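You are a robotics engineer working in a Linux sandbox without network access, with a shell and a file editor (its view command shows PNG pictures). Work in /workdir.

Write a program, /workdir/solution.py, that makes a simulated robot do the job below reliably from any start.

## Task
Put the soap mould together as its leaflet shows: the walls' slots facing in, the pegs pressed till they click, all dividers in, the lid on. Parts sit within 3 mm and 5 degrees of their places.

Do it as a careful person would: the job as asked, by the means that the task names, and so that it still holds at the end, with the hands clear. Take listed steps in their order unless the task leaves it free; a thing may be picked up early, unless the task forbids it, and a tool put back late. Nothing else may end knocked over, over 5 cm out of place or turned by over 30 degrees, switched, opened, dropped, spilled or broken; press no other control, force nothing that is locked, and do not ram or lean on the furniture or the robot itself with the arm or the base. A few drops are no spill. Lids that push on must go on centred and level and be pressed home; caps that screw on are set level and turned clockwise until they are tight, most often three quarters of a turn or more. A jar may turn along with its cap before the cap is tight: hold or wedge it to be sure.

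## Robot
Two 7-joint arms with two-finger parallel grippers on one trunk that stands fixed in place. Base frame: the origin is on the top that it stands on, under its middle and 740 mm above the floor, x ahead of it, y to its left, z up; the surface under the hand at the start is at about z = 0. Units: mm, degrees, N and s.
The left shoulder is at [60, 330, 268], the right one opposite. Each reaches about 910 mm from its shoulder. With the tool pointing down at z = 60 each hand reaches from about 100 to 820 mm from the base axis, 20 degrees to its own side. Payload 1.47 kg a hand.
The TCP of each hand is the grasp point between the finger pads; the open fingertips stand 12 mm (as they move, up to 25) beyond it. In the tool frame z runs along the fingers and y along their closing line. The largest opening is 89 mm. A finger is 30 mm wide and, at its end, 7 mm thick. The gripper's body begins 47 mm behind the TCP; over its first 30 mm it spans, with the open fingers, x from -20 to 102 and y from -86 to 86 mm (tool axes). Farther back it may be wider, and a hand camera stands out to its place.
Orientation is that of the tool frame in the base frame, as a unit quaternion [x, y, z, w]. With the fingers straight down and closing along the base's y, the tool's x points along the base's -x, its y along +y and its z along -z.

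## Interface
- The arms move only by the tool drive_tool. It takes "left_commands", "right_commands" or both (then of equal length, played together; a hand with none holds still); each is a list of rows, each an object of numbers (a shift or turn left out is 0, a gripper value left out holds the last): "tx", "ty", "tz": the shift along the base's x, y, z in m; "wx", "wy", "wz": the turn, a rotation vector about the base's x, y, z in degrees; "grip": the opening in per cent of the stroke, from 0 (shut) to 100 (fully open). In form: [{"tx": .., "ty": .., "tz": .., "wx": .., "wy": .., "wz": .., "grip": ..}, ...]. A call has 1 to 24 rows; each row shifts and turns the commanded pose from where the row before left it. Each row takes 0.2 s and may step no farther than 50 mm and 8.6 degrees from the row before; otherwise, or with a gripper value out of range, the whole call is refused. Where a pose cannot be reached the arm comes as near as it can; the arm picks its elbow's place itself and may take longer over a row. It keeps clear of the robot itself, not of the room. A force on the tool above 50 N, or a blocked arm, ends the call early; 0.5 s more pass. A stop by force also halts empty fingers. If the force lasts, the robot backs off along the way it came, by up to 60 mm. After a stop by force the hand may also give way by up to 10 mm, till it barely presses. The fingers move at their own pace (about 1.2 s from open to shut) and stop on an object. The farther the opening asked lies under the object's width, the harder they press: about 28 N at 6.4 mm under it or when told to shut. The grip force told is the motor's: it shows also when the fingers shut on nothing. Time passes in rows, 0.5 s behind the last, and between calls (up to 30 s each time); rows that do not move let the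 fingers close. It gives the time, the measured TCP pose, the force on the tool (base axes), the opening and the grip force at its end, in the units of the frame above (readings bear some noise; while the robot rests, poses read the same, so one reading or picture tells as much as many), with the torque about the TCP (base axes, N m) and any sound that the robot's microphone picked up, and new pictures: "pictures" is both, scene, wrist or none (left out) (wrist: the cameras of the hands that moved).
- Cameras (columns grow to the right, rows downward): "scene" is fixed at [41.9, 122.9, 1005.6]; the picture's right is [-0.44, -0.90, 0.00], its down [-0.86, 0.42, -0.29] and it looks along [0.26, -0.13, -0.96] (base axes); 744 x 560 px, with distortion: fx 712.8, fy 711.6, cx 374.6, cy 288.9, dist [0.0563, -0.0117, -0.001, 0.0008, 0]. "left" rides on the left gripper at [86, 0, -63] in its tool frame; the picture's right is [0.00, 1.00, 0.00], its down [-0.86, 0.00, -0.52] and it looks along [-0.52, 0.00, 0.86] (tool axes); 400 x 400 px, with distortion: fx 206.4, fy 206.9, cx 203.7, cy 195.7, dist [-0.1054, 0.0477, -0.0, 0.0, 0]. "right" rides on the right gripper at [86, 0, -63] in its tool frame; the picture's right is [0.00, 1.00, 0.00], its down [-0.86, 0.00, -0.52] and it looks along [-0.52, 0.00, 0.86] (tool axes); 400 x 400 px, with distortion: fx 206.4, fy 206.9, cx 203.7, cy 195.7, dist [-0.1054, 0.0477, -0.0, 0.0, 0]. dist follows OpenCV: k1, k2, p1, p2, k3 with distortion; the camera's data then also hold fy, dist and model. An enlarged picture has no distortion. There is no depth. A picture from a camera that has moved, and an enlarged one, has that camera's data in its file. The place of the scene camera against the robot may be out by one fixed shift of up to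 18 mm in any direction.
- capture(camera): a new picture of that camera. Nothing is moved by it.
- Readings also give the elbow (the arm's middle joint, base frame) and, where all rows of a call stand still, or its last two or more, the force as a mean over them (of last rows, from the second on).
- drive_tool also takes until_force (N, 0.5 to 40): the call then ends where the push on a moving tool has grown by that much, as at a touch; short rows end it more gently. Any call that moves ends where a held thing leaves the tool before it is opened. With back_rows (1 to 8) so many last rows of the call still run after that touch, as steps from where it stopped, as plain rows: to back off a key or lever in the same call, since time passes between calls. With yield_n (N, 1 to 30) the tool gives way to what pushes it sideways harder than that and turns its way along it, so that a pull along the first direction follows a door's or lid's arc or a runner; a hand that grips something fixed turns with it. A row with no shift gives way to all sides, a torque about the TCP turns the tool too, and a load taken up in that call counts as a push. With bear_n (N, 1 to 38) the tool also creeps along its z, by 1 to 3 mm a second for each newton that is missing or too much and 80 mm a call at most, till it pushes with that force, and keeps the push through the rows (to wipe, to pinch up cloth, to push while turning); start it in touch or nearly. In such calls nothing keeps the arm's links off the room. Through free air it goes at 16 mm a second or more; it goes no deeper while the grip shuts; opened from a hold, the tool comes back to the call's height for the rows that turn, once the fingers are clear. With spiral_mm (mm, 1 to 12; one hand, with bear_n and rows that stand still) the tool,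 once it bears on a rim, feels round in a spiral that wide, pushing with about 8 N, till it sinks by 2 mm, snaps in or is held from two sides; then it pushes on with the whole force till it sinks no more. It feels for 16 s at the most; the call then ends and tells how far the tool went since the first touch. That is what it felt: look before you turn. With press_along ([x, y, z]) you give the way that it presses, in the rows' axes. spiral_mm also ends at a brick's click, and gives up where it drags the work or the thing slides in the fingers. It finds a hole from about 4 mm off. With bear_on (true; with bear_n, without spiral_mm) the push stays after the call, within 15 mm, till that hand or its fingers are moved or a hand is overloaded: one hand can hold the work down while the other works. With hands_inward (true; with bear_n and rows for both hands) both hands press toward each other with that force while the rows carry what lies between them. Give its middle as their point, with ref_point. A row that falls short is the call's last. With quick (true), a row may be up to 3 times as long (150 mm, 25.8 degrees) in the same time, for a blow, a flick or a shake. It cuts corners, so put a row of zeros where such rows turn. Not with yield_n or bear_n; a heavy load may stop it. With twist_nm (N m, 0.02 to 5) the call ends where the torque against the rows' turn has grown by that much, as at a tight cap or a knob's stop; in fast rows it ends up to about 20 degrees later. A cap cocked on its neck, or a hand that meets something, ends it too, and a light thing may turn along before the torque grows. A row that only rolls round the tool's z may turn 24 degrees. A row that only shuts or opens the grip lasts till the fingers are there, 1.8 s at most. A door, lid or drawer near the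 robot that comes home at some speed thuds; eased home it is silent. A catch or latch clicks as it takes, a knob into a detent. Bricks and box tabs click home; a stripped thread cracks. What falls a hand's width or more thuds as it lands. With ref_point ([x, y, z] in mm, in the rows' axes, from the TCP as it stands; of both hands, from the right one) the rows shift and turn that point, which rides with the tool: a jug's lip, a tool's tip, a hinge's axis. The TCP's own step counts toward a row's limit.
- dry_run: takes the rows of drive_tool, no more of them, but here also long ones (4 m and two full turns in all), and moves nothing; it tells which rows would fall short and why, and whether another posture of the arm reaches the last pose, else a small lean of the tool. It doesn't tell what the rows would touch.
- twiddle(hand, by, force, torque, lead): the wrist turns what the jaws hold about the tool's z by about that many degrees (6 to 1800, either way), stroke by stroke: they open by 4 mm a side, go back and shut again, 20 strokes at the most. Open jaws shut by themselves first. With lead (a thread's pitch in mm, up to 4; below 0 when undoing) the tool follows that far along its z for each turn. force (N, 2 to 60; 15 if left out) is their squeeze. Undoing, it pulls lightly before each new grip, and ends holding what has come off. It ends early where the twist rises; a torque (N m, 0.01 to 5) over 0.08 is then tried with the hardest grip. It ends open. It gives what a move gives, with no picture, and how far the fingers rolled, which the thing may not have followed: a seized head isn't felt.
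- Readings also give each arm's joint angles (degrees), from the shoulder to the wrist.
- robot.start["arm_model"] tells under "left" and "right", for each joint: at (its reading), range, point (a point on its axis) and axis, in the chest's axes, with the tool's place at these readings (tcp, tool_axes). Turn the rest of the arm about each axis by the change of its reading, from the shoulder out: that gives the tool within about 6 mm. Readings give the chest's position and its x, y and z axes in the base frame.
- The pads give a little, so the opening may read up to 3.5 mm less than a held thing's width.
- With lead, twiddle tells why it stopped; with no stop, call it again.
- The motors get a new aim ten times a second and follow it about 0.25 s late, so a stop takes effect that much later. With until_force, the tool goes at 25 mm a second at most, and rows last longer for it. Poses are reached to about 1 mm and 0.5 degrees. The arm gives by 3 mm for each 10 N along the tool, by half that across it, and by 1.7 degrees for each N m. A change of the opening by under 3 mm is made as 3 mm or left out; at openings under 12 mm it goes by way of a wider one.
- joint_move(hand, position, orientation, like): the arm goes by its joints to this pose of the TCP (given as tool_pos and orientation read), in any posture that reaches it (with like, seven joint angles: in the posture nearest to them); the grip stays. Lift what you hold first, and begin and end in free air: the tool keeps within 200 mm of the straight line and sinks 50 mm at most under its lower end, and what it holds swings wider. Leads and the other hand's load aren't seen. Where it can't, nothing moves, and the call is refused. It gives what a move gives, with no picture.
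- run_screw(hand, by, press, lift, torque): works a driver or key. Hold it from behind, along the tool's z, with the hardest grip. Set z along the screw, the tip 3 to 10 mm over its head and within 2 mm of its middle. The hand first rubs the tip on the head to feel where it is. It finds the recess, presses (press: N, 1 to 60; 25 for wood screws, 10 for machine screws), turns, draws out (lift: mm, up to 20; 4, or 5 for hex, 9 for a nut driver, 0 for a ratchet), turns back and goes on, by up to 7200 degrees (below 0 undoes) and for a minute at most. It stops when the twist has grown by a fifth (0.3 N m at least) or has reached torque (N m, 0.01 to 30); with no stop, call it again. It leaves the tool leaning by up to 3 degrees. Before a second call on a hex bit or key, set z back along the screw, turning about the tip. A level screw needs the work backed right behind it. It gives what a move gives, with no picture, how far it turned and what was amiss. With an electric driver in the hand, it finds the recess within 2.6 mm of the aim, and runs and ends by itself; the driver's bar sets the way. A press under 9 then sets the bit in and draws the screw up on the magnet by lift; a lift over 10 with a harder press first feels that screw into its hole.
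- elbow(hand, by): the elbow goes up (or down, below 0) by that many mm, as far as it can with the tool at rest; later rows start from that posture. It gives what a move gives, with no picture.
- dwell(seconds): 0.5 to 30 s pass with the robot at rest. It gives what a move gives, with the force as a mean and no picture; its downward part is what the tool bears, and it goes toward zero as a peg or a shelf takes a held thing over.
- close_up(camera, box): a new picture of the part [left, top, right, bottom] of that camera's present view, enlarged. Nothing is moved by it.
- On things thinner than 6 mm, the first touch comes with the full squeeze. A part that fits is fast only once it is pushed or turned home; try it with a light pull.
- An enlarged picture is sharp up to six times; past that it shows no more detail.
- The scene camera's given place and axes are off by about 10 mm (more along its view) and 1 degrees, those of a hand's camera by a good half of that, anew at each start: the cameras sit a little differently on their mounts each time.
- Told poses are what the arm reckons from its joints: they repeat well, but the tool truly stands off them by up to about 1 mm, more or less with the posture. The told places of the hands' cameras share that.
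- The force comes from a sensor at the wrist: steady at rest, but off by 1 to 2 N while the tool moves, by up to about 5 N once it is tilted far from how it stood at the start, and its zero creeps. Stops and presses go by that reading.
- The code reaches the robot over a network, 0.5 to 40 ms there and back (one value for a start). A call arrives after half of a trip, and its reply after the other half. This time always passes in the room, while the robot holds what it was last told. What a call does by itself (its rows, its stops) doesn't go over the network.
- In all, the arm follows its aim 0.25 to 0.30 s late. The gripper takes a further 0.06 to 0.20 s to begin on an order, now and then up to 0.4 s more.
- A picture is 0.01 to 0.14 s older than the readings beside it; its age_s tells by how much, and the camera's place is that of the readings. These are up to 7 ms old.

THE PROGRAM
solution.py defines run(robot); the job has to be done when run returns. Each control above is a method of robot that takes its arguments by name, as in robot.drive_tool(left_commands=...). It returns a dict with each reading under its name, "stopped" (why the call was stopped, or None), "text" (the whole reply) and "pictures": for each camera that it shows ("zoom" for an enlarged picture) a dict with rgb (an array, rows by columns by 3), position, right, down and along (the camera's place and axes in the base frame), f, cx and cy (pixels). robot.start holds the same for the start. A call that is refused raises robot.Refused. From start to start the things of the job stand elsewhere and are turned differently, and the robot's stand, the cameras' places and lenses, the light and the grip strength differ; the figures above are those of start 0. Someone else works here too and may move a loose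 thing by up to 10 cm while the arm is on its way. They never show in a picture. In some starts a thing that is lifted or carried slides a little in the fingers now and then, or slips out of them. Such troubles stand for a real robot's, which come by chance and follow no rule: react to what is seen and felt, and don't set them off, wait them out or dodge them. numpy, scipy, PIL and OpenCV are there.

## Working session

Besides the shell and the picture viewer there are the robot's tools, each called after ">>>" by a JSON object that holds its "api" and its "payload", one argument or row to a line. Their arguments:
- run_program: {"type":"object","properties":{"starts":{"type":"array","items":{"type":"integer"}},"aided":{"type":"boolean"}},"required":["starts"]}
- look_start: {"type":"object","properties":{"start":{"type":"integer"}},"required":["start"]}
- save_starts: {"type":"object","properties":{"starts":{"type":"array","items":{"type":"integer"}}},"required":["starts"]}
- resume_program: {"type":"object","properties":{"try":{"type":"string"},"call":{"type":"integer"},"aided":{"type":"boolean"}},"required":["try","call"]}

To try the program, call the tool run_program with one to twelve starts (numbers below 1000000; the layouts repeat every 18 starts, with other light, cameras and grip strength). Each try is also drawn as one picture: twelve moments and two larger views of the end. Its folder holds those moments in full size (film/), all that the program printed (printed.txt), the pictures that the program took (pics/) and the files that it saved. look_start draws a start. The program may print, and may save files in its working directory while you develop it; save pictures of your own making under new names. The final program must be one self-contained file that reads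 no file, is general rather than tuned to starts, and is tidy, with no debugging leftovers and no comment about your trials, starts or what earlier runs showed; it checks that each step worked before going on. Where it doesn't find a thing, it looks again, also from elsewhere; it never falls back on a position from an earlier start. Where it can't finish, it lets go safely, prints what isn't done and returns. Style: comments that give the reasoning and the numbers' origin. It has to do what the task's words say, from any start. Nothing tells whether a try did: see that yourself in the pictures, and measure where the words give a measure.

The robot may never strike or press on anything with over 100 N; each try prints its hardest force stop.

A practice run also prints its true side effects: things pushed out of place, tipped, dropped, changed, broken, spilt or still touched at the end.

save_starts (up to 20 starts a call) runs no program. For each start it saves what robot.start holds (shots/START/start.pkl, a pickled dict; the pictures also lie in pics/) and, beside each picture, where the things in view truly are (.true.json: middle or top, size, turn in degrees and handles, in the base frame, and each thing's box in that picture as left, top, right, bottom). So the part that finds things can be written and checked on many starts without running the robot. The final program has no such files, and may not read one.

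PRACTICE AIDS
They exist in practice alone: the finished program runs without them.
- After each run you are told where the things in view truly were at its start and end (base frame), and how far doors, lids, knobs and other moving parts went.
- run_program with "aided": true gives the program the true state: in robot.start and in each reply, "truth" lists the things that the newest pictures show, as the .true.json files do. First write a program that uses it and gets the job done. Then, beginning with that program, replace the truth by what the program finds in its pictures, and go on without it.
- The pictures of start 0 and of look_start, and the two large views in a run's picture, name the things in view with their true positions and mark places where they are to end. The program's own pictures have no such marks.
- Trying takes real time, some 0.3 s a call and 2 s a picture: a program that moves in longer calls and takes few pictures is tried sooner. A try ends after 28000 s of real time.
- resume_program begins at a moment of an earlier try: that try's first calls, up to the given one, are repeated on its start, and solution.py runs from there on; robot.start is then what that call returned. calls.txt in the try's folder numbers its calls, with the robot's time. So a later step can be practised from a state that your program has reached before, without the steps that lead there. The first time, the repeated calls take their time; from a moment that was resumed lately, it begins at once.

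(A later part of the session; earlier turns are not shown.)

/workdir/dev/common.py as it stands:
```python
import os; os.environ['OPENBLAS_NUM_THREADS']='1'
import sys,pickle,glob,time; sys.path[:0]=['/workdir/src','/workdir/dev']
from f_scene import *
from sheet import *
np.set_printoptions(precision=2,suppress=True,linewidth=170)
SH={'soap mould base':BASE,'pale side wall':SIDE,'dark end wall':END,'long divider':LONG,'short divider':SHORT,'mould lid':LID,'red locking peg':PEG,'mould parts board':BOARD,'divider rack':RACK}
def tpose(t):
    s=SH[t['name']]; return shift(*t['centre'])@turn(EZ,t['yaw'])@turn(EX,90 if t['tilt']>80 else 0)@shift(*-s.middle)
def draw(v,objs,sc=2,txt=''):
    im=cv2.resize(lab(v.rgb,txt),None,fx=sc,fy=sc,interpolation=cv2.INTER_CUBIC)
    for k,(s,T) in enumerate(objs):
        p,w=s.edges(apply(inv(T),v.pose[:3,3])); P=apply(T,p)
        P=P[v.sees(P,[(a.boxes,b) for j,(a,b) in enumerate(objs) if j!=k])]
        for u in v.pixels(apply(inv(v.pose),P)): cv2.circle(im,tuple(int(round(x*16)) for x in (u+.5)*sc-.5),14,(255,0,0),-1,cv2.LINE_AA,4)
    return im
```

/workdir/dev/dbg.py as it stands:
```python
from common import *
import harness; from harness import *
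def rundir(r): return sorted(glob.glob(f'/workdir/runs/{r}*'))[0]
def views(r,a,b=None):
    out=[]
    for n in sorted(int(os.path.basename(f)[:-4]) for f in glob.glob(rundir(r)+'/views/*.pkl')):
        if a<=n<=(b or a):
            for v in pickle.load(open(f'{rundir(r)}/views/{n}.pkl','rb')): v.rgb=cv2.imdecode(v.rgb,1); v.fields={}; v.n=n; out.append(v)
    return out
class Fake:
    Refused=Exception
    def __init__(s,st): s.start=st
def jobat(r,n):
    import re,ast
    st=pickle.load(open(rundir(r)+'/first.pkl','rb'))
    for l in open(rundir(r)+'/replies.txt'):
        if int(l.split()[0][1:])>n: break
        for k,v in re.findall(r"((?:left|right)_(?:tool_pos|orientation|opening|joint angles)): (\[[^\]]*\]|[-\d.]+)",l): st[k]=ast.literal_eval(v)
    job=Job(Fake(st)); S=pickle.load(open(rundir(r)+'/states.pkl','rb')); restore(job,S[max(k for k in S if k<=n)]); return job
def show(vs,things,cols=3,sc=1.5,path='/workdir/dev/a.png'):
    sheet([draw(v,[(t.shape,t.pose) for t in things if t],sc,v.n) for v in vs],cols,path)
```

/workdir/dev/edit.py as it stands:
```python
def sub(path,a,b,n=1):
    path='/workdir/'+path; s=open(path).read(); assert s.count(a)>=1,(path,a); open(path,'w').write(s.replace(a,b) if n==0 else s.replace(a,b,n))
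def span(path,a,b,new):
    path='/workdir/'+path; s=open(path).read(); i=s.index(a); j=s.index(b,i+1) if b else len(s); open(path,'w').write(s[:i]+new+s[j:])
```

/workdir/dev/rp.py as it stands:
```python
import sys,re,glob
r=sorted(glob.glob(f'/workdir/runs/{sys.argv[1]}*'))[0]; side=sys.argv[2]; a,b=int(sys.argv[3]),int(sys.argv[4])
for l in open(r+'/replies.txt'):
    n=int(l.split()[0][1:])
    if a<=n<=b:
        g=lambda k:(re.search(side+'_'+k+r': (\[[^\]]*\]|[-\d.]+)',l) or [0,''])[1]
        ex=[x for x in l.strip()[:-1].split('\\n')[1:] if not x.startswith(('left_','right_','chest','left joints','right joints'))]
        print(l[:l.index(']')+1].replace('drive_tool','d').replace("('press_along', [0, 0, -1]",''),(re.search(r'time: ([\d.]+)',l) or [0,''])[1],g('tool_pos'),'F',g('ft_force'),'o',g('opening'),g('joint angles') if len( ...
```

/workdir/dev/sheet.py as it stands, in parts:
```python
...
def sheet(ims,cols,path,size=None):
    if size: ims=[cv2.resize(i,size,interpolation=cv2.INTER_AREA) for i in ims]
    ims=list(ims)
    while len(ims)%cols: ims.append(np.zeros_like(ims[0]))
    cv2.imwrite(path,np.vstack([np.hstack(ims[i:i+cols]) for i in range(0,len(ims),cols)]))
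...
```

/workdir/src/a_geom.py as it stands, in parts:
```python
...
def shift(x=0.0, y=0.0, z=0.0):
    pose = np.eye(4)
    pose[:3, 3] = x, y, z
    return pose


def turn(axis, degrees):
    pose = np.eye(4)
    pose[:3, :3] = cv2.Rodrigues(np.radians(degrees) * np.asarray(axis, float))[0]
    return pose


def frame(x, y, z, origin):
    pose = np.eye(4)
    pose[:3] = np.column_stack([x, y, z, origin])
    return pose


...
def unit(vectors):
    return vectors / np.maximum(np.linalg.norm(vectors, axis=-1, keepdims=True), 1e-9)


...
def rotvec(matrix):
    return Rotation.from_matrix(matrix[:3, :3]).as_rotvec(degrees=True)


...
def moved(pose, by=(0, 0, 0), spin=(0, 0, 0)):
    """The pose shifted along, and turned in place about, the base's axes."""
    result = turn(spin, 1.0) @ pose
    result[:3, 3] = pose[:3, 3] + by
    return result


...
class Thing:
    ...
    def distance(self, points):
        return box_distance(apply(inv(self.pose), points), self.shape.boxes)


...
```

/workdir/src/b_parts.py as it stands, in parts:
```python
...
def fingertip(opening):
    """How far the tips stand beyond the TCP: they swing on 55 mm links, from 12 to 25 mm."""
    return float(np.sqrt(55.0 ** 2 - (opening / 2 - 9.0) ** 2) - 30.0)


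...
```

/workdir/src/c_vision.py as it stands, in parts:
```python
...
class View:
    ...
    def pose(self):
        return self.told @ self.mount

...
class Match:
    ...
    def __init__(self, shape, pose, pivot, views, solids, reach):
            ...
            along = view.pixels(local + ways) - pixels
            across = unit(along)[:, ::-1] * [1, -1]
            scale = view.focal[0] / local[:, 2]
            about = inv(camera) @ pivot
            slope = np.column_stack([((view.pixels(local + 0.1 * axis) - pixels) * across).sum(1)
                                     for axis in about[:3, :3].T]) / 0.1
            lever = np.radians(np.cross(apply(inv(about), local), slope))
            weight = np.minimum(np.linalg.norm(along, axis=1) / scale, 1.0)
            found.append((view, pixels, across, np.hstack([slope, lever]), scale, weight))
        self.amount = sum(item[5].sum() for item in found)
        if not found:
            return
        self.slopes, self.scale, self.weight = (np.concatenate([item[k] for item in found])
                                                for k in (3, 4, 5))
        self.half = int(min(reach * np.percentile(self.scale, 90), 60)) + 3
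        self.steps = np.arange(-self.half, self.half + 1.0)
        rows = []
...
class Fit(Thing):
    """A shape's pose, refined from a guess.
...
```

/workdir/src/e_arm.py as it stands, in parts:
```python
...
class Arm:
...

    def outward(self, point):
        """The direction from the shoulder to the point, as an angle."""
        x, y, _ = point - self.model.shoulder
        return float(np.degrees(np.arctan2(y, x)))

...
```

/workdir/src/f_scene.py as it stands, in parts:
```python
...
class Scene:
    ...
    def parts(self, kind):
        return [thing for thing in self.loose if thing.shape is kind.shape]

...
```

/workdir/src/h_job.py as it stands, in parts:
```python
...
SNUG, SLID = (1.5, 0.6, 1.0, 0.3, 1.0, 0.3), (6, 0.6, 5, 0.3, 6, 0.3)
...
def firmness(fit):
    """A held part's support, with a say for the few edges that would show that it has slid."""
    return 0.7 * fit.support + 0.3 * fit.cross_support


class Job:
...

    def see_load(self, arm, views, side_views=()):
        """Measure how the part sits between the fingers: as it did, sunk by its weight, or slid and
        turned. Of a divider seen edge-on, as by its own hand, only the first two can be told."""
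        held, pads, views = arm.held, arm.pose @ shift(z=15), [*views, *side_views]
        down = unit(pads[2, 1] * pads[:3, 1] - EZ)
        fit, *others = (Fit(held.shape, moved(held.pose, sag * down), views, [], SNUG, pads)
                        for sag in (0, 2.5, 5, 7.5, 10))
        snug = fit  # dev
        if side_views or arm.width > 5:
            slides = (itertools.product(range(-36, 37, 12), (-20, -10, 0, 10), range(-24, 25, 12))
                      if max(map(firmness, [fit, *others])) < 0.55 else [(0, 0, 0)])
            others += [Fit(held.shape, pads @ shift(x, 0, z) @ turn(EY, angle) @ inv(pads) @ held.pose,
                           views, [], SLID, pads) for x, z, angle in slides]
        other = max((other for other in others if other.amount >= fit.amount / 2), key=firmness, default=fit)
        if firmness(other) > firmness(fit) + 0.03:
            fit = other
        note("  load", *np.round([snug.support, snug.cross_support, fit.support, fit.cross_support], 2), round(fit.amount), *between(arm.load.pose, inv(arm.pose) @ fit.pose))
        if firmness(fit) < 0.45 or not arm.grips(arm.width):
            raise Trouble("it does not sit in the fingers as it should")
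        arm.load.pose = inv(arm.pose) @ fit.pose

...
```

```bash
cd /workdir && python dev/rp.py 019_start58 right 388 399 | cut -c1-330; grep "^#395 " runs/019_start58/replies.txt | sed 's/\\n/\n/g' | grep -v "^right_\|^left\|^chest"; dev/lg 019_start58 400 150 | awk '{n=substr($1,2)+0} n>=380 && n<=450'; python dev/rp.py 019_start58 right 460 467 | cut -c1-250
```

```text
#388 joint_move [('hand', 'right')] 355.8 [299.4, -459.2, 91.5] F [0.1, 0.3, 0.4] o 24.5  []
#390 dry_run []   F  o   []
#391 d [] 356.6 [299.3, -458.9, 66.6] F [-0.5, 0.5, 0.5] o 24.5  []
#392 d [('until_force', 3.5)] 358.6 [300.1, -459.3, 32.6] F [-0.2, 0.0, 0.3] o 24.5  []
#393 d [('until_force', 3.5)] 360.3 [299.7, -459.0, 26.4] F [-0.1, 0.0, 0.4] o 24.5  ['stops so far: 1, the hardest at 50 N', 'stopped in row 3 (right hand): the force on the tool passed its limit at 50 N (the reading']
#395 d [] 361.5 [299.8, -459.0, 26.5] F [-0.1, 0.3, 0.5] o 15.5  ['stops so far: 1, the hardest at 50 N']
#396 d [] 363.0 [299.5, -459.0, 61.6] F [-0.2, 0.1, 0.0] o 15.5  ['stops so far: 1, the hardest at 50 N']
#397 d [] 364.2 [299.6, -458.9, 114.9] F [0.0, 0.3, 0.2] o 15.5  ['stops so far: 1, the hardest at 50 N']
#399 d [] 366.1 [299.7, -458.9, 114.6] F [-0.2, 0.4, 0.0] o 15.5  ['stops so far: 1, the hardest at 50 N']
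#395 drive_tool [] "time: 361.5
right joints allow a turn about the tool's z of: [220.0, -200.0]
stops so far: 1, the hardest at 50 N"
#381 339s   check 0.87 44 0.68 1.31
#381 339s peg
#386 351s   inspect 0.87 [ 307.07 -459.46    8.01] [-0.43 -0.48 -0.59] 89.7
#386 351s   pick right lean 0 25.0 [  0.   -18.99  18.  ]
#444 410s   press [ 1.22 -2.76  3.54] [-0.57 -0.24 -0.2 ]
#449 411s   check 0.84 45 0.74 1.04
#449 411s peg
#460 d [('until_force', 3.5)] 431.6 [209.4, -445.5, 31.7] F [0.1, -0.5, -0.1] o 62.3  ['stops so far: 2, the hardest at 50 N']
#461 d [('until_force', 3.5)] 432.7 [210.2, -444.5, 26.5] F [-0.1, -0.5, 0.0] o 62.3  ['stops so far: 2, the hardest at 50 N']
#463 d [] 434.1 [210.7, -445.2, 26.9] F [1.3, -2.3, 1.3] o 48.7  ['stops so far: 2, the hardest at 50 N']
#464 d [] 435.6 [210.0, -444.2, 62.5] F [-0.1, -0.6, -0.3] o 48.7  ['stops so far: 2, the hardest at 50 N']
#465 d [] 436.8 [210.0, -444.3, 115.7] F [0.0, -0.5, -0.2] o 48.7  ['stops so far: 2, the hardest at 50 N']
#467 joint_move [('hand', 'right')] 439.5 [320.0, -139.3, 52.9] F [0.1, -0.4, 0.0] o 48.7  ['stops so far: 2, the hardest at 50 N']
```

```bash
cd /workdir && for n in 393 460 461; do grep "^#$n " runs/019_start58/replies.txt | sed 's/\\n/\n/g' | grep -v "^right_\|^left\|^chest"; done; python dev/rp.py 019_start58 right 453 460 | cut -c1-130;  awk '{n=substr($1,2)+0} n>=386 && n<=395 || n>=449 && n<=463' runs/019_start58/log.txt | cut -c1-150; grep calib runs/019_start58/log.txt; grep -h "the force on the tool\|grown" runs/019*/replies.txt | sed 's/.*stopped in row [0-9]* ([a-z]* hand): //; s/\\n.*//' | sed 's/[0-9.]\+/N/g' | sort | uniq -c
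```

```text
#393 drive_tool [('until_force', 3.5)] "time: 360.3
right joints allow a turn about the tool's z of: [220.0, -200.0]
stops so far: 1, the hardest at 50 N
stopped in row 3 (right hand): the force on the tool passed its limit at 50 N (the readings are from after the stop); the commanded pose is now the measured one"
#460 drive_tool [('until_force', 3.5)] "time: 431.6
right joints allow a turn about the tool's z of: [140.0, -270.0]
stops so far: 2, the hardest at 50 N"
#461 drive_tool [('until_force', 3.5)] "time: 432.7
right joints allow a turn about the tool's z of: [140.0, -270.0]
stops so far: 2, the hardest at 50 N"
#453 joint_move [('hand', 'right')] 419.0 [229.2, -437.9, 197.0] F [0.6, 0.5, 0.2] o 29.4  ['stops so far: 2, the hardest at 50 N'
#455 d [] 425.3 [229.0, -438.1, 196.3] F [-0.3, 0.5, 0.5] o 62.3  ['stops so far: 2, the hardest at 50 N']
#456 joint_move [('hand', 'right')] 428.8 [205.6, -460.8, 88.9] F [-0.3, -0.4, -0.4] o 62.3  ['stops so far: 2, the hardest at 50 
#458 dry_run []   F  o   []
#459 d [] 429.6 [206.6, -453.5, 64.2] F [-0.2, -0.4, -0.3] o 62.3  ['stops so far: 2, the hardest at 50 N']
#460 d [('until_force', 3.5)] 431.6 [209.4, -445.5, 31.7] F [0.1, -0.5, -0.1] o 62.3  ['stops so far: 2, the hardest at 50 N']
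#386 351s   inspect 0.87 [ 307.07 -459.46    8.01] [-0.43 -0.48 -0.59] 89.7
#386 351s   plan 5.5
#386 351s   pick right lean 0 25.0 [  0.   -18.99  18.  ]
#389 356s   hover 0.8 [-0.32 -0.14 -0.07] [-0.   -0.02 -0.  ]
#393 360s   down [-0.47 -0.14 -0.5 ] [ 0.16 -0.1   0.06] True
#394 360s   hover 0.83 [ 0.   -0.09 -0.07] [-0.01 -0.04  0.01]
#395 362s   grip 15.5 16.0 [-0.1  0.3  0.5] 26.3
#449 411s   mould 0.77 1011 [-0.22 -0.11  0.26] [-0.18 -0.2  -0.08]
#449 411s   check 0.84 45 0.74 1.04
#449 411s peg
#454 419s   inspect 0.86 [ 210.73 -446.05    7.5 ] [-0.19 -0.46 -0.69] 89.7
#454 419s   plan 10.8
#454 419s   pick right lean 15 63.0 [ -6.   -17.77  24.5 ]
#457 429s   hover 0.88 [-0.77  0.43  0.08] [-0.   -0.01  0.43]
#461 433s   down [-0.06 -0.21  0.19] [-0.05  0.08  0.  ] False
#462 433s   hover 0.84 [-0.07 -0.01  0.01] [-0.01 -0.03  0.45]
#463 434s   grip 48.7 49.0 [ 1.3 -2.3  1.3] 26.0
#16 32s calib left [-1.43 -5.46  6.68] [ 0.08 -0.05 -0.19] [319.36  13.16] 2.32 0.16
#25 54s calib right [ 7.01 -0.92 -1.14] [-0.37  0.54 -0.13] [320.21  13.06] 2.13 0.17
    116 the force on the tool changed by as much as was asked; the commanded pose now lies on the row's line, as far along as the tool got"
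      2 the force on the tool passed its limit at N N (the readings are from after the stop); the commanded pose is now the measured one"
```

```bash
cd /workdir && for n in 450 451 453; do grep "^#$n " runs/019_start58/replies.txt | sed 's/\\n/\n/g' | grep -v "^right_[wgo]\|^left\|^chest"; done; ls runs/019_start58 runs/019_start58/film; sed -n 448,456p runs/019_start58/calls.txt | cut -c1-300
```

```text
#450 joint_move [('hand', 'left')] 'time: 415.0
right_tool_pos: [379.7, -600.2, 329.8]
right_ft_force: [-0.2, 0.3, 0.0]
right_joint angles: [-38.2, -11.8, -1.9, 112.7, -0.2, 79.0, -40.1]
right_elbow: [51.9, -325.8, 566.1]
stops so far: 2, the hardest at 50 N'
#451 joint_move [('hand', 'right')] 'time: 416.8
right_tool_pos: [131.1, -479.3, 174.3]
right_ft_force: [0.0, -0.3, -0.2]
right_joint angles: [-88.0, -51.7, -3.1, 165.9, 16.4, 83.2, -55.9]
right_elbow: [50.2, -133.1, 491.1]
stops so far: 2, the hardest at 50 N'
#453 joint_move [('hand', 'right')] 'time: 419.0
right_tool_pos: [229.2, -437.9, 197.0]
right_ft_force: [0.6, 0.5, 0.2]
right_joint angles: [-17.5, -59.7, 0.7, 166.0, -13.8, 75.6, -97.1]
right_elbow: [-156.2, -261.2, 461.2]
stops so far: 2, the hardest at 50 N'
runs/019_start58:
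calls.txt
film
film.png
first.pkl
log.txt
pics
printed.txt
replies.txt
solution.py
states.pkl
views

runs/019_start58/film:
00_0s.png
01_36s.png
02_64s.png
03_112s.png
04_142s.png
05_178s.png
06_236s.png
07_295s.png
08_366s.png
09_456s.png
10_563s.png
11_682s.png
448 411.3 s close_up
449 411.3 s close_up
450 415.0 s joint_move
451 416.8 s joint_move
452 416.8 s close_up
453 419.0 s joint_move
454 419.0 s close_up
455 425.3 s drive_tool
456 428.8 s joint_move
```

```bash
cd /workdir && python dev/rp.py 019_start58 left 424 446 | sed "s/'stops so far: \([12]\), the hardest at 50 N'/S\1/" | cut -c1-200;  grep "^#44[34] " runs/019_start58/replies.txt | sed 's/\\n/\n/g' | grep -v "^right_\|^left\|^chest"; grep -h "  press" runs/01[89]*/log.txt | wc -l; grep -h -B1 "heard: snap" runs/01[89]*/replies.txt | grep -o "[a-z]*_ft_force: \[[^]]*\]" | sed 's/.*, //; s/]//' | awk '$1>5' | sort -n | tr '\n' ' '
```

```text
#425 d [] 391.9 [203.1, 35.4, 91.7] F [0.1, -0.2, 0.3] o 15.5  [S1]
#426 d [('until_force', 3.5)] 394.1 [203.4, 34.5, 79.1] F [0.5, -0.7, -1.4] o 15.5  [S1, 'stopped in row 7 (left hand): the force on the tool changed by as much as was asked; the c']
#427 d [] 394.8 [203.5, 34.7, 78.1] F [-0.5, -0.3, 3.8] o 15.5  [S1]
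#428 d [] 395.5 [203.6, 35.1, 75.5] F [0.6, -1.4, 4.1] o 15.5  [S1]
#429 d [] 396.3 [203.3, 35.0, 73.1] F [0.3, 0.0, 7.3] o 15.5  [S1]
#430 d [] 397.0 [203.3, 34.9, 72.6] F [-0.2, 0.4, 9.3] o 15.5  [S1]
#431 d [] 397.8 [203.2, 34.9, 72.2] F [-0.2, -0.6, 10.5] o 15.5  [S1]
#432 d [] 398.5 [203.1, 35.0, 72.2] F [0.3, -0.6, -2.5] o 15.5  [S1]
#433 d [] 399.6 [203.3, 35.0, 73.4] F [-0.1, 0.0, 0.1] o 22.0  [S1]
#434 d [] 400.6 [202.9, 34.8, 111.0] F [0.1, -0.2, 0.3] o 22.0  [S1]
#435 d [] 401.9 [202.9, 34.9, 110.8] F [0.0, -0.3, 0.2] o 0.0  [S1]
#436 d [] 402.7 [200.0, 34.6, 100.7] F [0.1, -0.4, 0.3] o 0.0  [S1]
#437 d [('until_force', 3.5)] 404.9 [200.8, 33.9, 83.3] F [0.1, -0.3, 0.9] o 0.0  [S1, 'stopped in row 8 (left hand): the force on the tool changed by as much as was asked; the c']
#438 d [] 405.6 [200.9, 33.4, 83.1] F [-0.3, -0.1, 6.0] o 0.0  [S1]
#439 d [] 406.4 [200.7, 32.7, 82.6] F [0.2, 0.7, 12.6] o 0.0  [S1]
#440 d [] 407.1 [200.2, 34.0, 79.0] F [0.3, 0.1, 10.8] o 0.0  [S1]
#441 d [] 408.1 [200.3, 34.0, 77.4] F [-0.1, 0.3, 0.8] o 0.0  ['heard: snap', S2, 'stopped in row 1 (left hand): the force on the tool passed its limit at 50 N (the readings']
#442 d [] 408.8 [200.4, 33.7, 77.2] F [-1.7, 1.3, 8.7] o 0.0  [S2]
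#443 d [] 409.5 [200.4, 33.7, 77.1] F [-0.5, 1.7, 10.8] o 0.0  [S2]
#444 d [] 410.3 [201.7, 31.5, 81.2] F [0.2, -0.3, 0.0] o 0.0  [S2]
#445 d [] 411.2 [201.5, 31.2, 131.6] F [0.1, -0.3, 0.5] o 0.0  [S2]
#443 drive_tool [] "time: 409.5
stops so far: 2, the hardest at 50 N"
#444 drive_tool [] "time: 410.3
stops so far: 2, the hardest at 50 N"
64
7.3 7.3 7.4 7.4 7.4 7.6 7.7 7.8 7.9 7.9 8.0 8.0 8.2 8.2 8.2 8.2 8.2 8.3 8.3 8.3 8.3 8.3 8.3 8.4 8.5 8.5 8.5 8.5 8.5 8.6 8.6 8.6 8.7 8.7 8.7 8.8 9.0 9.0 9.0 9.1 9.1 9.1 9.1 9.1 9.2 9.2 9.3 9.3 9.4 9.5 9.6 9.9 9.9 10.0 10.0 10.1 10.1 10.1 10.2 10.2 10.3 10.4 10.5 10.6 10.7 10.8 10.8 10.8 10.8 10.8 10.9 10.9 10.9 10.9 11.0 11.0 11.0 11.1 11.2 11.2 11.2 11.3 11.3 11.3 11.3 11.3 11.5 11.6 11.7 11.8 11.8 11.9 11.9 12.1 12.2 12.3 12.3 12.4 12.5 12.6 12.8 12.8 12.8 12.9 12.9 13.0 13.0 13.1 13.1 13.1 13.2 13.2 13.3 13.5 13.5 13.5 13.7 13.8 13.8 13.9 14.3 14.3 14.5 14.8 14.8 14.9 15.0 15.1 15.1 15.4 15.7 15.7 15.8 16.0 16.2 16.4 16.4 16.5 16.6 16.9 17.6 17.9 18.0 18.1 18.1 18.4 18.5 18.7 18.9 20.0 20.7 
```

```bash
cd /workdir && python - <<'EOF'
import json,glob
K=['soap mould','pale side','dark end','long div','short div','mould lid','red lock','mould parts','divider rack']
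for s in range(18):
    seen={}
    for f in glob.glob(f'shots/{s}/**/*.true.json',recursive=True):
        d=json.load(open(f)); d=d if isinstance(d,list) else d.get('things',d)
        for t in d:
            if not any(t['name'].startswith(k) for k in K): seen[t['name']]=([round(x) for x in t.get('centre',t.get('top',[]))],[round(x) for x in t.get('size',[])])
    print(s,seen)
EOF
```

```text
0 {}
1 {}
2 {}
3 {}
4 {}
5 {}
6 {}
7 {}
8 {}
9 {}
10 {}
11 {}
12 {}
13 {}
14 {}
15 {}
16 {}
17 {}
```

View /workdir/runs/019_start1/film.png

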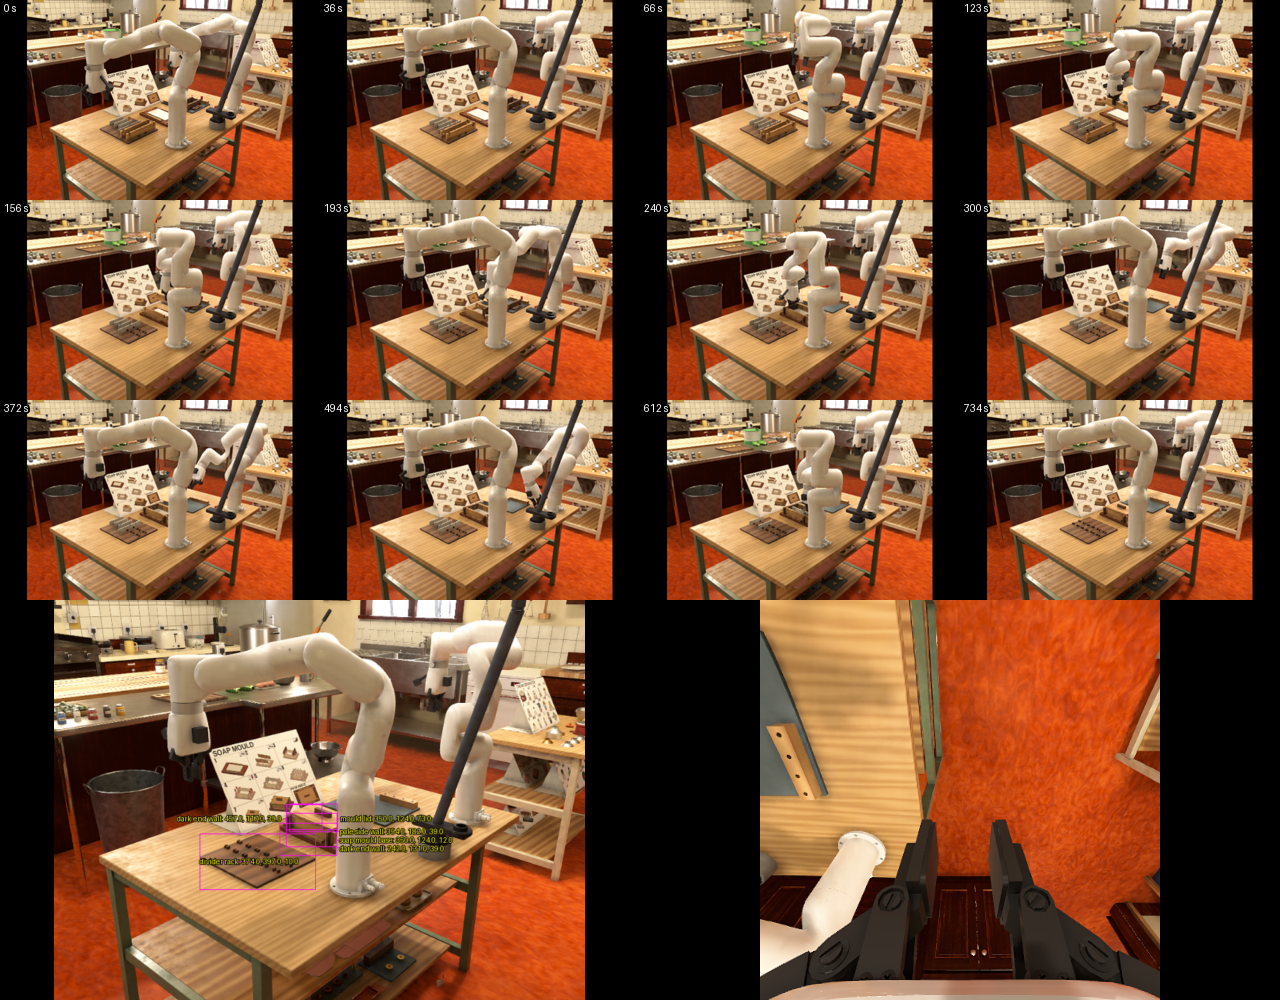

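```bash
cd /workdir; python dev/rp.py 019_start14 left 66 76 j | cut -c1-150; python dev/rp.py 019_start23 right 403 414 j | cut -c1-150; python dev/rp.py 019_start23 right 616 624 j | cut -c1-150; grep -h "^#726 " runs/019_start23/replies.txt | cut -c1-500;  grep -h "^#457 " runs/019_start1/replies.txt | cut -c1-500; awk '{n=substr($1,2)+0} n>=326 && n<=385' runs/019_start14/log.txt | cut -c1-150
```

```text
#66 joint_move [('hand', 'left')] 109.6 [268.9, 326.1, 220.2] F [0.1, 0.1, 0.6] o 88.8 [-1.2, -41.9, 0.8, 151.8, 1.6, 83.5, -4.2] []
#69 d [] 111.7 [268.8, 325.9, 220.0] F [0.0, 0.0, 0.5] o 25.9 [-1.2, -41.9, 0.8, 151.8, 1.6, 83.5, -4.3] []
#71 joint_move [('hand', 'left')] 113.1 [235.8, 267.6, 204.4] F [0.0, 0.1, 0.7] o 25.9 [-27.7, -68.4, 29.3, 161.1, 30.3, 91.6, 20.4] []
#73 joint_move [('hand', 'left')] 114.1 [244.2, 274.3, 164.8] F [0.1, -0.1, 0.5] o 25.9 [-41.2, -80.9, 43.8, 165.7, 44.6, 95.0, 32.5] []
#75 d [] 115.8 [244.2, 274.3, 164.6] F [0.0, -0.2, 0.5] o 88.8 [-41.2, -80.8, 43.8, 165.8, 44.7, 94.9, 32.5] []
#76 joint_move [('hand', 'left')] 118.5 [310.0, 481.2, 397.2] F [0.1, -0.5, 0.5] o 88.8 [-42.0, -30.5, -0.1, 117.2, 12.5, 98.5, 89.8] []
#404 joint_move [('hand', 'right')] 400.1 [246.6, -289.1, 148.2] F [-1.4, -0.8, -0.4] o 29.7 [33.9, -26.8, -0.3, 156.9, -17.7, 79.5, -165.4] []
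#406 d [] 405.3 [246.6, -289.3, 148.2] F [-1.4, -0.8, -0.4] o 24.9 [33.8, -26.9, -0.3, 156.9, -17.7, 79.5, -165.3] []
#408 joint_move [('hand', 'right')] 408.3 [197.3, -330.3, 155.3] F [-0.5, -0.6, 0.3] o 24.9 [-32.7, -53.1, 30.8, 164.2, 17.7, 87.9, -51.4] []
#410 joint_move [('hand', 'right')] 410.2 [196.1, -360.8, 129.2] F [-0.2, -0.4, 0.2] o 24.9 [-64.9, -65.6, 45.5, 167.9, 34.8, 91.8, 6.2] []
#412 joint_move [('hand', 'right')] 411.5 [191.0, -387.0, 111.3] F [-0.2, -0.3, 0.1] o 24.9 [-82.5, -73.5, 53.9, 169.5, 44.3, 95.2, 33.7] []
#414 d [] 413.4 [190.9, -386.8, 111.5] F [-0.2, -0.2, 0.2] o 24.9 [-82.3, -73.5, 53.8, 169.6, 44.2, 95.2, 33.6] []
#616 joint_move [('hand', 'right')] 641.5 [162.2, -115.0, 193.3] F [-0.9, -0.1, -0.9] o 63.3 [76.6, -38.6, 0.3, 155.4, -13.5, 73.4, -98.8] []
#618 d [] 647.6 [161.9, -114.9, 193.1] F [-0.8, -0.1, -0.8] o 30.0 [76.6, -38.6, 0.3, 155.4, -13.5, 73.4, -98.7] []
#620 joint_move [('hand', 'right')] 649.0 [104.2, -146.4, 166.3] F [-0.8, 0.1, -0.5] o 30.0 [46.7, -59.1, 28.6, 165.5, 21.8, 78.1, -69.2] []
#622 joint_move [('hand', 'right')] 650.2 [111.3, -149.6, 131.3] F [-0.7, 0.1, -0.1] o 30.0 [28.1, -71.7, 46.0, 170.0, 42.1, 82.6, -57.3] []
#624 d [] 653.2 [111.4, -149.7, 131.3] F [-0.7, -0.1, -0.4] o 30.0 [28.1, -71.5, 45.9, 170.0, 42.0, 82.6, -57.4] []
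#726 dry_run [] 'left hand would fall short: row 7 (row 7: the arm would meet the other arm; short by 10.0 mm and 0.0 degrees; no clear posture reaches the last pose from here; it does with the tool turned by [-7.0, -12.0, 4.0] degrees about the base axes)'
#457 dry_run [] "right hand would fall short: row 3 (row 3: the arm would meet the robot's body; short by 8.0 mm and 0.0 degrees; another posture of the arm reaches the last pose)"
#326 400s   inspect 0.79 [161.55 231.87   6.71] [0.42 0.35 0.93] 91.3
#326 400s   plan 9.5
#326 400s   pick left lean 15 60.0 [38.63 22.55 23.  ]
#331 408s   hover 0.75 [ 0.36 -0.   -0.8 ] [0.04 0.32 0.13]
#335 412s   down [ 0.1   0.13 -0.06] [ 0.06  0.29 -0.17] False
#339 412s   hover 0.71 [-0.48  0.23  0.02] [ 0.13  0.44 -0.01]
#340 414s   grip 46.1 46 [ 2.4 -0.5  3.2] 27.1
#346 416s   load 0.16 0.2 0.78 0.78 334 [  0.46   0.39 -15.71] [-0.7  15.3   0.55]
#360 433s   load 0.16 0.17 0.43 0.45 434 [40.86 -1.26  6.24] [ 0.24  8.14 -0.43]
#360 433s TROUBLE it does not sit in the fingers as it should
#371 451s   load 0.17 0.17 0.45 0.45 661 [43.62 -1.51  3.8 ] [0.17 8.21 0.  ]
#371 451s TROUBLE it does not sit in the fingers as it should
#380 463s   load 0.16 0.16 0.43 0.43 665 [43.9  -1.41  3.79] [0.11 8.24 0.04]
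#380 463s TROUBLE it does not sit in the fingers as it should
#385 481s   laid [580.25 360.27  60.7 ] [ 0.25  0.29 -1.08] [-0.23 -0.   -0.08]
```

```bash
cd /workdir/dev && ls ../runs/019_start14/views | sed 's/.pkl//' | sort -n | awk '$1>=346 && $1<=380' | tr '\n' ' '; cat > t28.py <<'EOF'
from dbg import *
r='019_start14'
job=jobat(r,371); a=job.arms[0]; vs=views(r,362,371); print(len(vs),[v.n for v in vs])
held=a.held; pads=a.pose@shift(z=15); R=[]
t=time.time()
for x,z,an in itertools.product((-12,0,12),(-8,0,8),range(-90,91,10)):
    f=Fit(held.shape,pads@shift(x,0,z)@turn(EY,an)@inv(pads)@held.pose,vs,[],SLID,pads); R.append((round(firmness(f),2),round(f.amount),x,z,an,f))
R.sort(key=lambda r:-r[0]); print([r[:5] for r in R[:6]],time.time()-t)
show(vs[:6],[R[0][5]],3,1.0)
EOF
python t28.py
```

```text
346 357 360 369 371 378 380 6 [369, 369, 369, 369, 371, 371]
[(0.37, 667, 0, 0, -10), (0.37, 667, 12, 0, 0), (0.36, 649, -12, -8, -10), (0.36, 634, -12, 0, -10), (0.36, 638, -12, 8, 0), (0.36, 672, 0, -8, -10)] 5.55657434463501
```

View /workdir/dev/a.png

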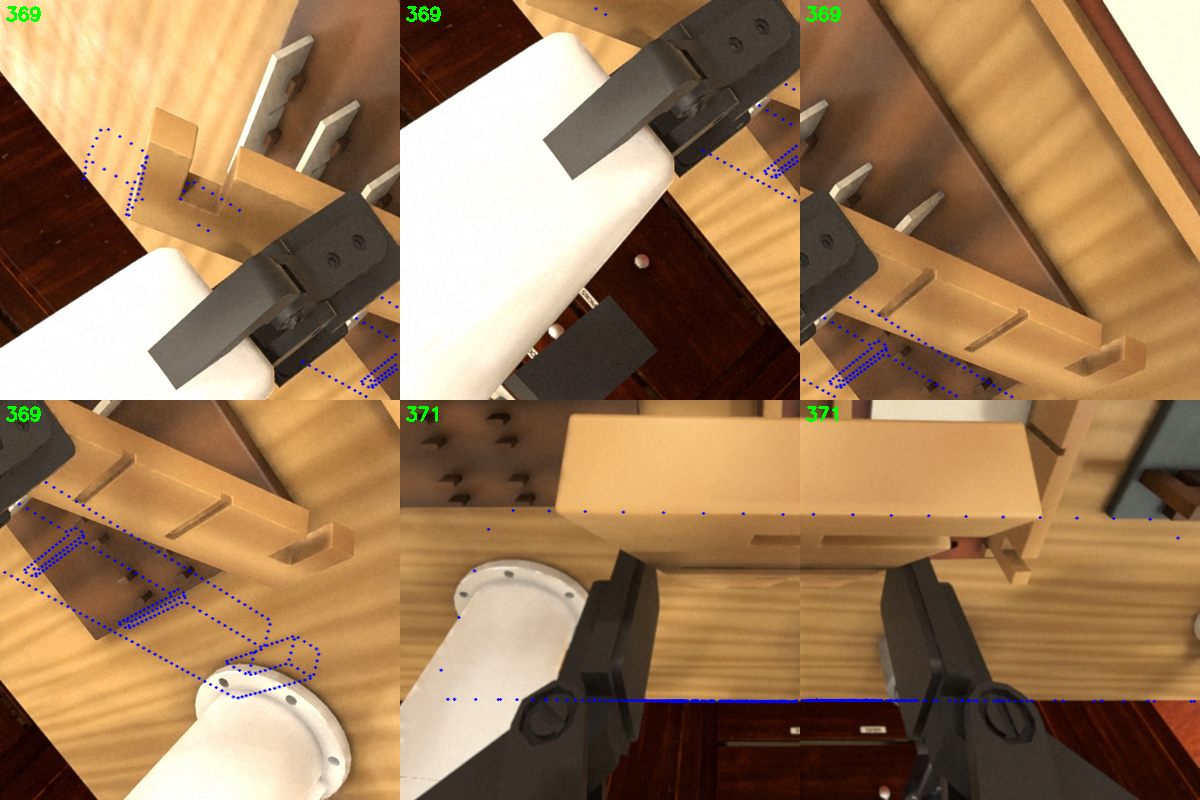

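```bash
cd /workdir/dev && cat > t28.py <<'EOF'
from dbg import *
r='019_start14'
ims=[]
job=jobat(r,339); t=job.scene.parts(KINDS[0])[0]; print(job.arms[0].pose, t.pose)
ims+=[draw(v,[(t.shape,t.pose)],1,v.n) for v in views(r,339)][:4]
job=jobat(r,346); a=job.arms[0]; t=a.held; print(jobat(r,340).arms[0].load.pose,a.load.pose)
ims+=[draw(v,[(t.shape,t.pose)],1,v.n) for v in views(r,346)][:4]
sheet(ims,4,'/workdir/dev/a.png')
EOF
python t28.py
```

```text
[[  0.01  -1.     0.01 162.1 ]
 [ -0.97  -0.01   0.26 193.3 ]
 [ -0.26  -0.01  -0.97  28.5 ]
 [  0.     0.     0.     1.  ]] [[  0.01  -0.02  -1.   184.9 ]
 [ -1.    -0.    -0.01 232.11]
 [ -0.     1.    -0.02   6.45]
 [  0.     0.     0.     1.  ]]Traceback (most recent call last):
  File "/workdir/dev/t28.py", line 6, in <module>
    job=jobat(r,346); a=job.arms[0]; t=a.held; print(jobat(r,340).arms[0].load.pose,a.load.pose)
                                                     ^^^^^^^^^^^^^^^^^^^^^^^^^^^^^^
AttributeError: 'NoneType' object has no attribute 'pose'
```

View /workdir/dev/a.png

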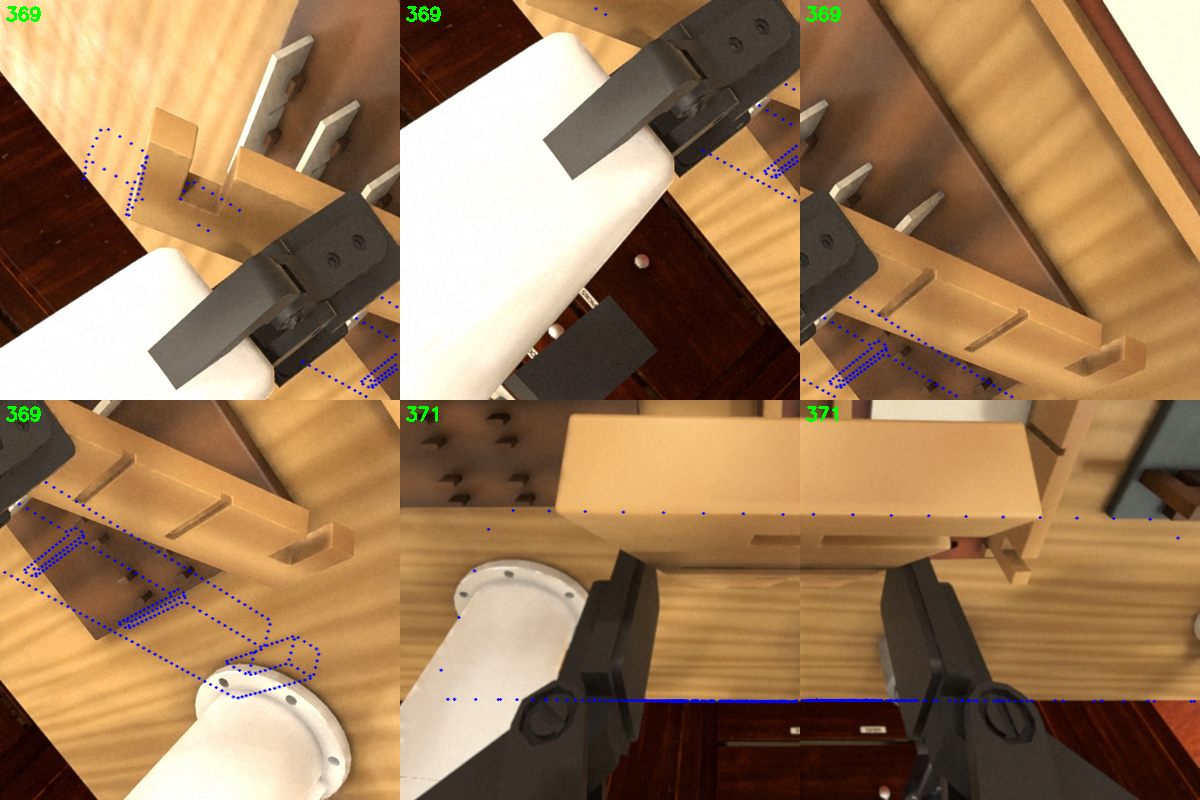

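```bash
cd /workdir/dev && cat > t28.py <<'EOF'
from dbg import *
r='019_start14'
ims=[]
job=jobat(r,346); a=job.arms[0]; print(a.load.pose); a.load=jobat(r,360).arms[0].load; t=a.held; print(a.load.pose)
ims+=[draw(v,[(t.shape,t.pose)],.8,v.n) for v in views(r,346)][:4]
job=jobat(r,360); t=job.arms[0].held; print(job.arms[0].pose)
ims+=[draw(v,[(t.shape,t.pose)],.8,v.n) for v in views(r,357,360)][:8]
sheet(ims,4,'/workdir/dev/a.png')
EOF
python t28.py
```

```text
[[  0.97  -0.26   0.   -32.6 ]
 [  0.     0.     1.   -23.  ]
 [ -0.26  -0.97   0.    33.23]
 [  0.     0.     0.     1.  ]]
[[  0.86  -0.5   -0.01 -32.14]
 [  0.    -0.01   1.   -22.61]
 [ -0.5   -0.86  -0.01  17.52]
 [  0.     0.     0.     1.  ]]
[[   1.      0.01   -0.    362.5 ]
 [   0.     -0.71   -0.7  -147.2 ]
 [  -0.01    0.7    -0.71  161.9 ]
 [   0.      0.      0.      1.  ]]
```

View /workdir/dev/a.png

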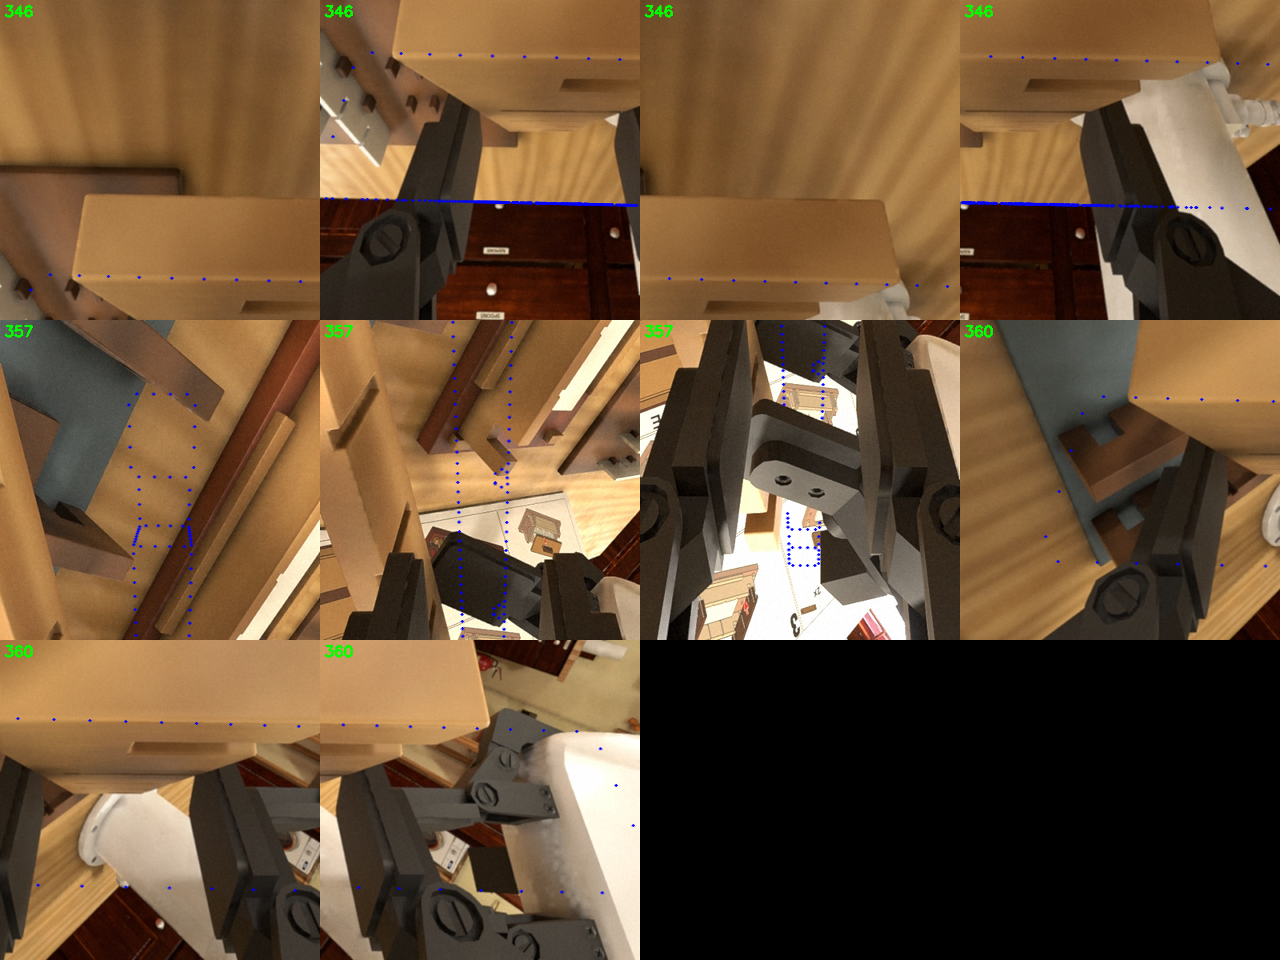

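```bash
cd /workdir/dev && cat > t28.py <<'EOF'
from dbg import *
r='019_start14'
L=jobat(r,346).arms[0].load; ims=[]
for a0,n in ((346,346),(357,360),(369,371)):
    job=jobat(r,n); a=job.arms[0]; a.load=L; vs=views(r,a0,n); held=a.held; pads=a.pose@shift(z=15); R=[]
    for x,z,an in itertools.product((-12,0,12),(-8,0,8),range(-60,61,10)):
        f=Fit(held.shape,pads@shift(x,0,z)@turn(EY,an)@inv(pads)@held.pose,vs,[],SLID,pads)
        M=inv(pads)@f.pose@inv(held.pose)@pads; R.append((round(firmness(f),2),round(f.amount),M[[0,2],3].round(1),round(rotvec(M)[1],1),f))
    R.sort(key=lambda r:-r[0]); print(n,[r[:4] for r in R[:5]])
    ims+=[draw(v,[(held.shape,R[0][4].pose)],.8,v.n) for v in vs][:4]
sheet(ims,4,'/workdir/dev/a.png')
EOF
python t28.py
```

```text
346 [(0.74, 208, array([-23.7, -13.5]), np.float64(15.3)), (0.7, 322, array([ 8.5, -5.1]), np.float64(28.0)), (0.69, 312, array([11.7, -7.2]), np.float64(28.4)), (0.65, 362, array([-2.1,  4.9]), np.float64(27.9)), (0.64, 364, array([-5.5,  8.1]), np.float64(27.9))]
360 [(0.63, 447, array([-0.8,  4.4]), np.float64(23.6)), (0.62, 449, array([-1.1,  4.7]), np.float64(23.5)), (0.62, 448, array([-1.1,  4.7]), np.float64(23.5)), (0.62, 448, array([-1.1,  4.7]), np.float64(23.5)), (0.62, 448, array([-1.1,  4.7]), np.float64(23.5))]
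371 [(0.63, 814, array([-0.9,  4.3]), np.float64(23.7)), (0.63, 818, array([-1.1,  4.2]), np.float64(23.5)), (0.63, 814, array([-0.8,  3.9]), np.float64(23.7)), (0.63, 814, array([-0.8,  3.8]), np.float64(23.7)), (0.63, 815, array([-0.8,  4.1]), np.float64(23.7))]
```

```bash
cd /workdir/dev && python - <<'EOF'
from edit import *
sub('src/c_vision.py','''            found.append((view, pixels''','''            # Edges that fall on one line of the picture, as on a face seen edge-on, count once.
            cells = (np.floor((pixels * across).sum(1) / 3)
                     + 1j * np.floor((pixels * unit(along)).sum(1) / (3 * np.median(scale))))
            cells = np.unique(cells, return_inverse=True)[1]
            weight /= np.maximum(np.bincount(cells, weight)[cells], 1.0)
            found.append((view, pixels''')
span('src/h_job.py','    def see_load(','        other = max((other','''    def see_load(self, arm, views, side_views=()):
        """Measure how the part sits between the fingers: as it did, sunk by its weight, or turned
        about where they hold it. Of a divider seen edge-on, only the first two can be told."""
        held, views = arm.held, [*views, *side_views]
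        pads = arm.pose @ shift(*arm.contact())
        down = unit(pads[2, 1] * pads[:3, 1] - EZ)
        fit, *others = (Fit(held.shape, moved(held.pose, sag * down), views, [], SNUG, pads)
                        for sag in (0, 2.5, 5, 7.5, 10))
        snug = fit  # dev
        if side_views or arm.width > 5:
            lost = max(map(firmness, [fit, *others])) < 0.55
            slides = itertools.product((0, 7), range(-60, 61, 5)) if lost else [(0, 0)]
            others += [Fit(held.shape, moved(pads, sag * down) @ turn(EY, angle) @ inv(pads) @ held.pose,
                           views, [], SLID, pads) for sag, angle in slides]
''')
sub('src/e_arm.py','''    def outward(self''','''    def contact(self):
        """The middle of where the held part lies on the pads, in the tool frame."""
        pads = np.array([(x, 0, fingertip(self.width) - z) for x in range(-14, 15, 2) for z in range(30)])
        gaps = self.load.distance(pads)
        return pads[gaps <= max(gaps.min(), 0)].mean(0)

    def outward(self''')
EOF
cat > t28.py <<'EOF'
from dbg import *
import builtins
builtins.note=print
r='019_start14'
L=jobat(r,346).arms[0].load; ims=[]
for a0,a1,n in ((0,0,346),(357,357,360),(369,369,371)):
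    job=jobat(r,n); a=job.arms[0]; a.load=L; print(a.contact()); t=time.time()
    job.see_load(a,views(r,n),views(r,a0,a1)); print(time.time()-t)
EOF
python t28.py
```

```text
[ 3.22  0.   20.77]
  load 0.16 0.2 0.6 0.59 307 [ 7.92 -0.73 15.12] [ 0.08 22.83  0.05]
1.7229561805725098
[ 9.25  0.   19.34]
  load 0.63 0.65 0.63 0.65 361 [ 1.05 -0.3   0.98] [0.09 0.72 0.17]
0.33491063117980957
[ 9.91  0.   19.65]
  load 0.65 0.65 0.65 0.65 673 [ 0.46 -0.78 -0.29] [0.22 0.19 0.57]
0.3397974967956543
```

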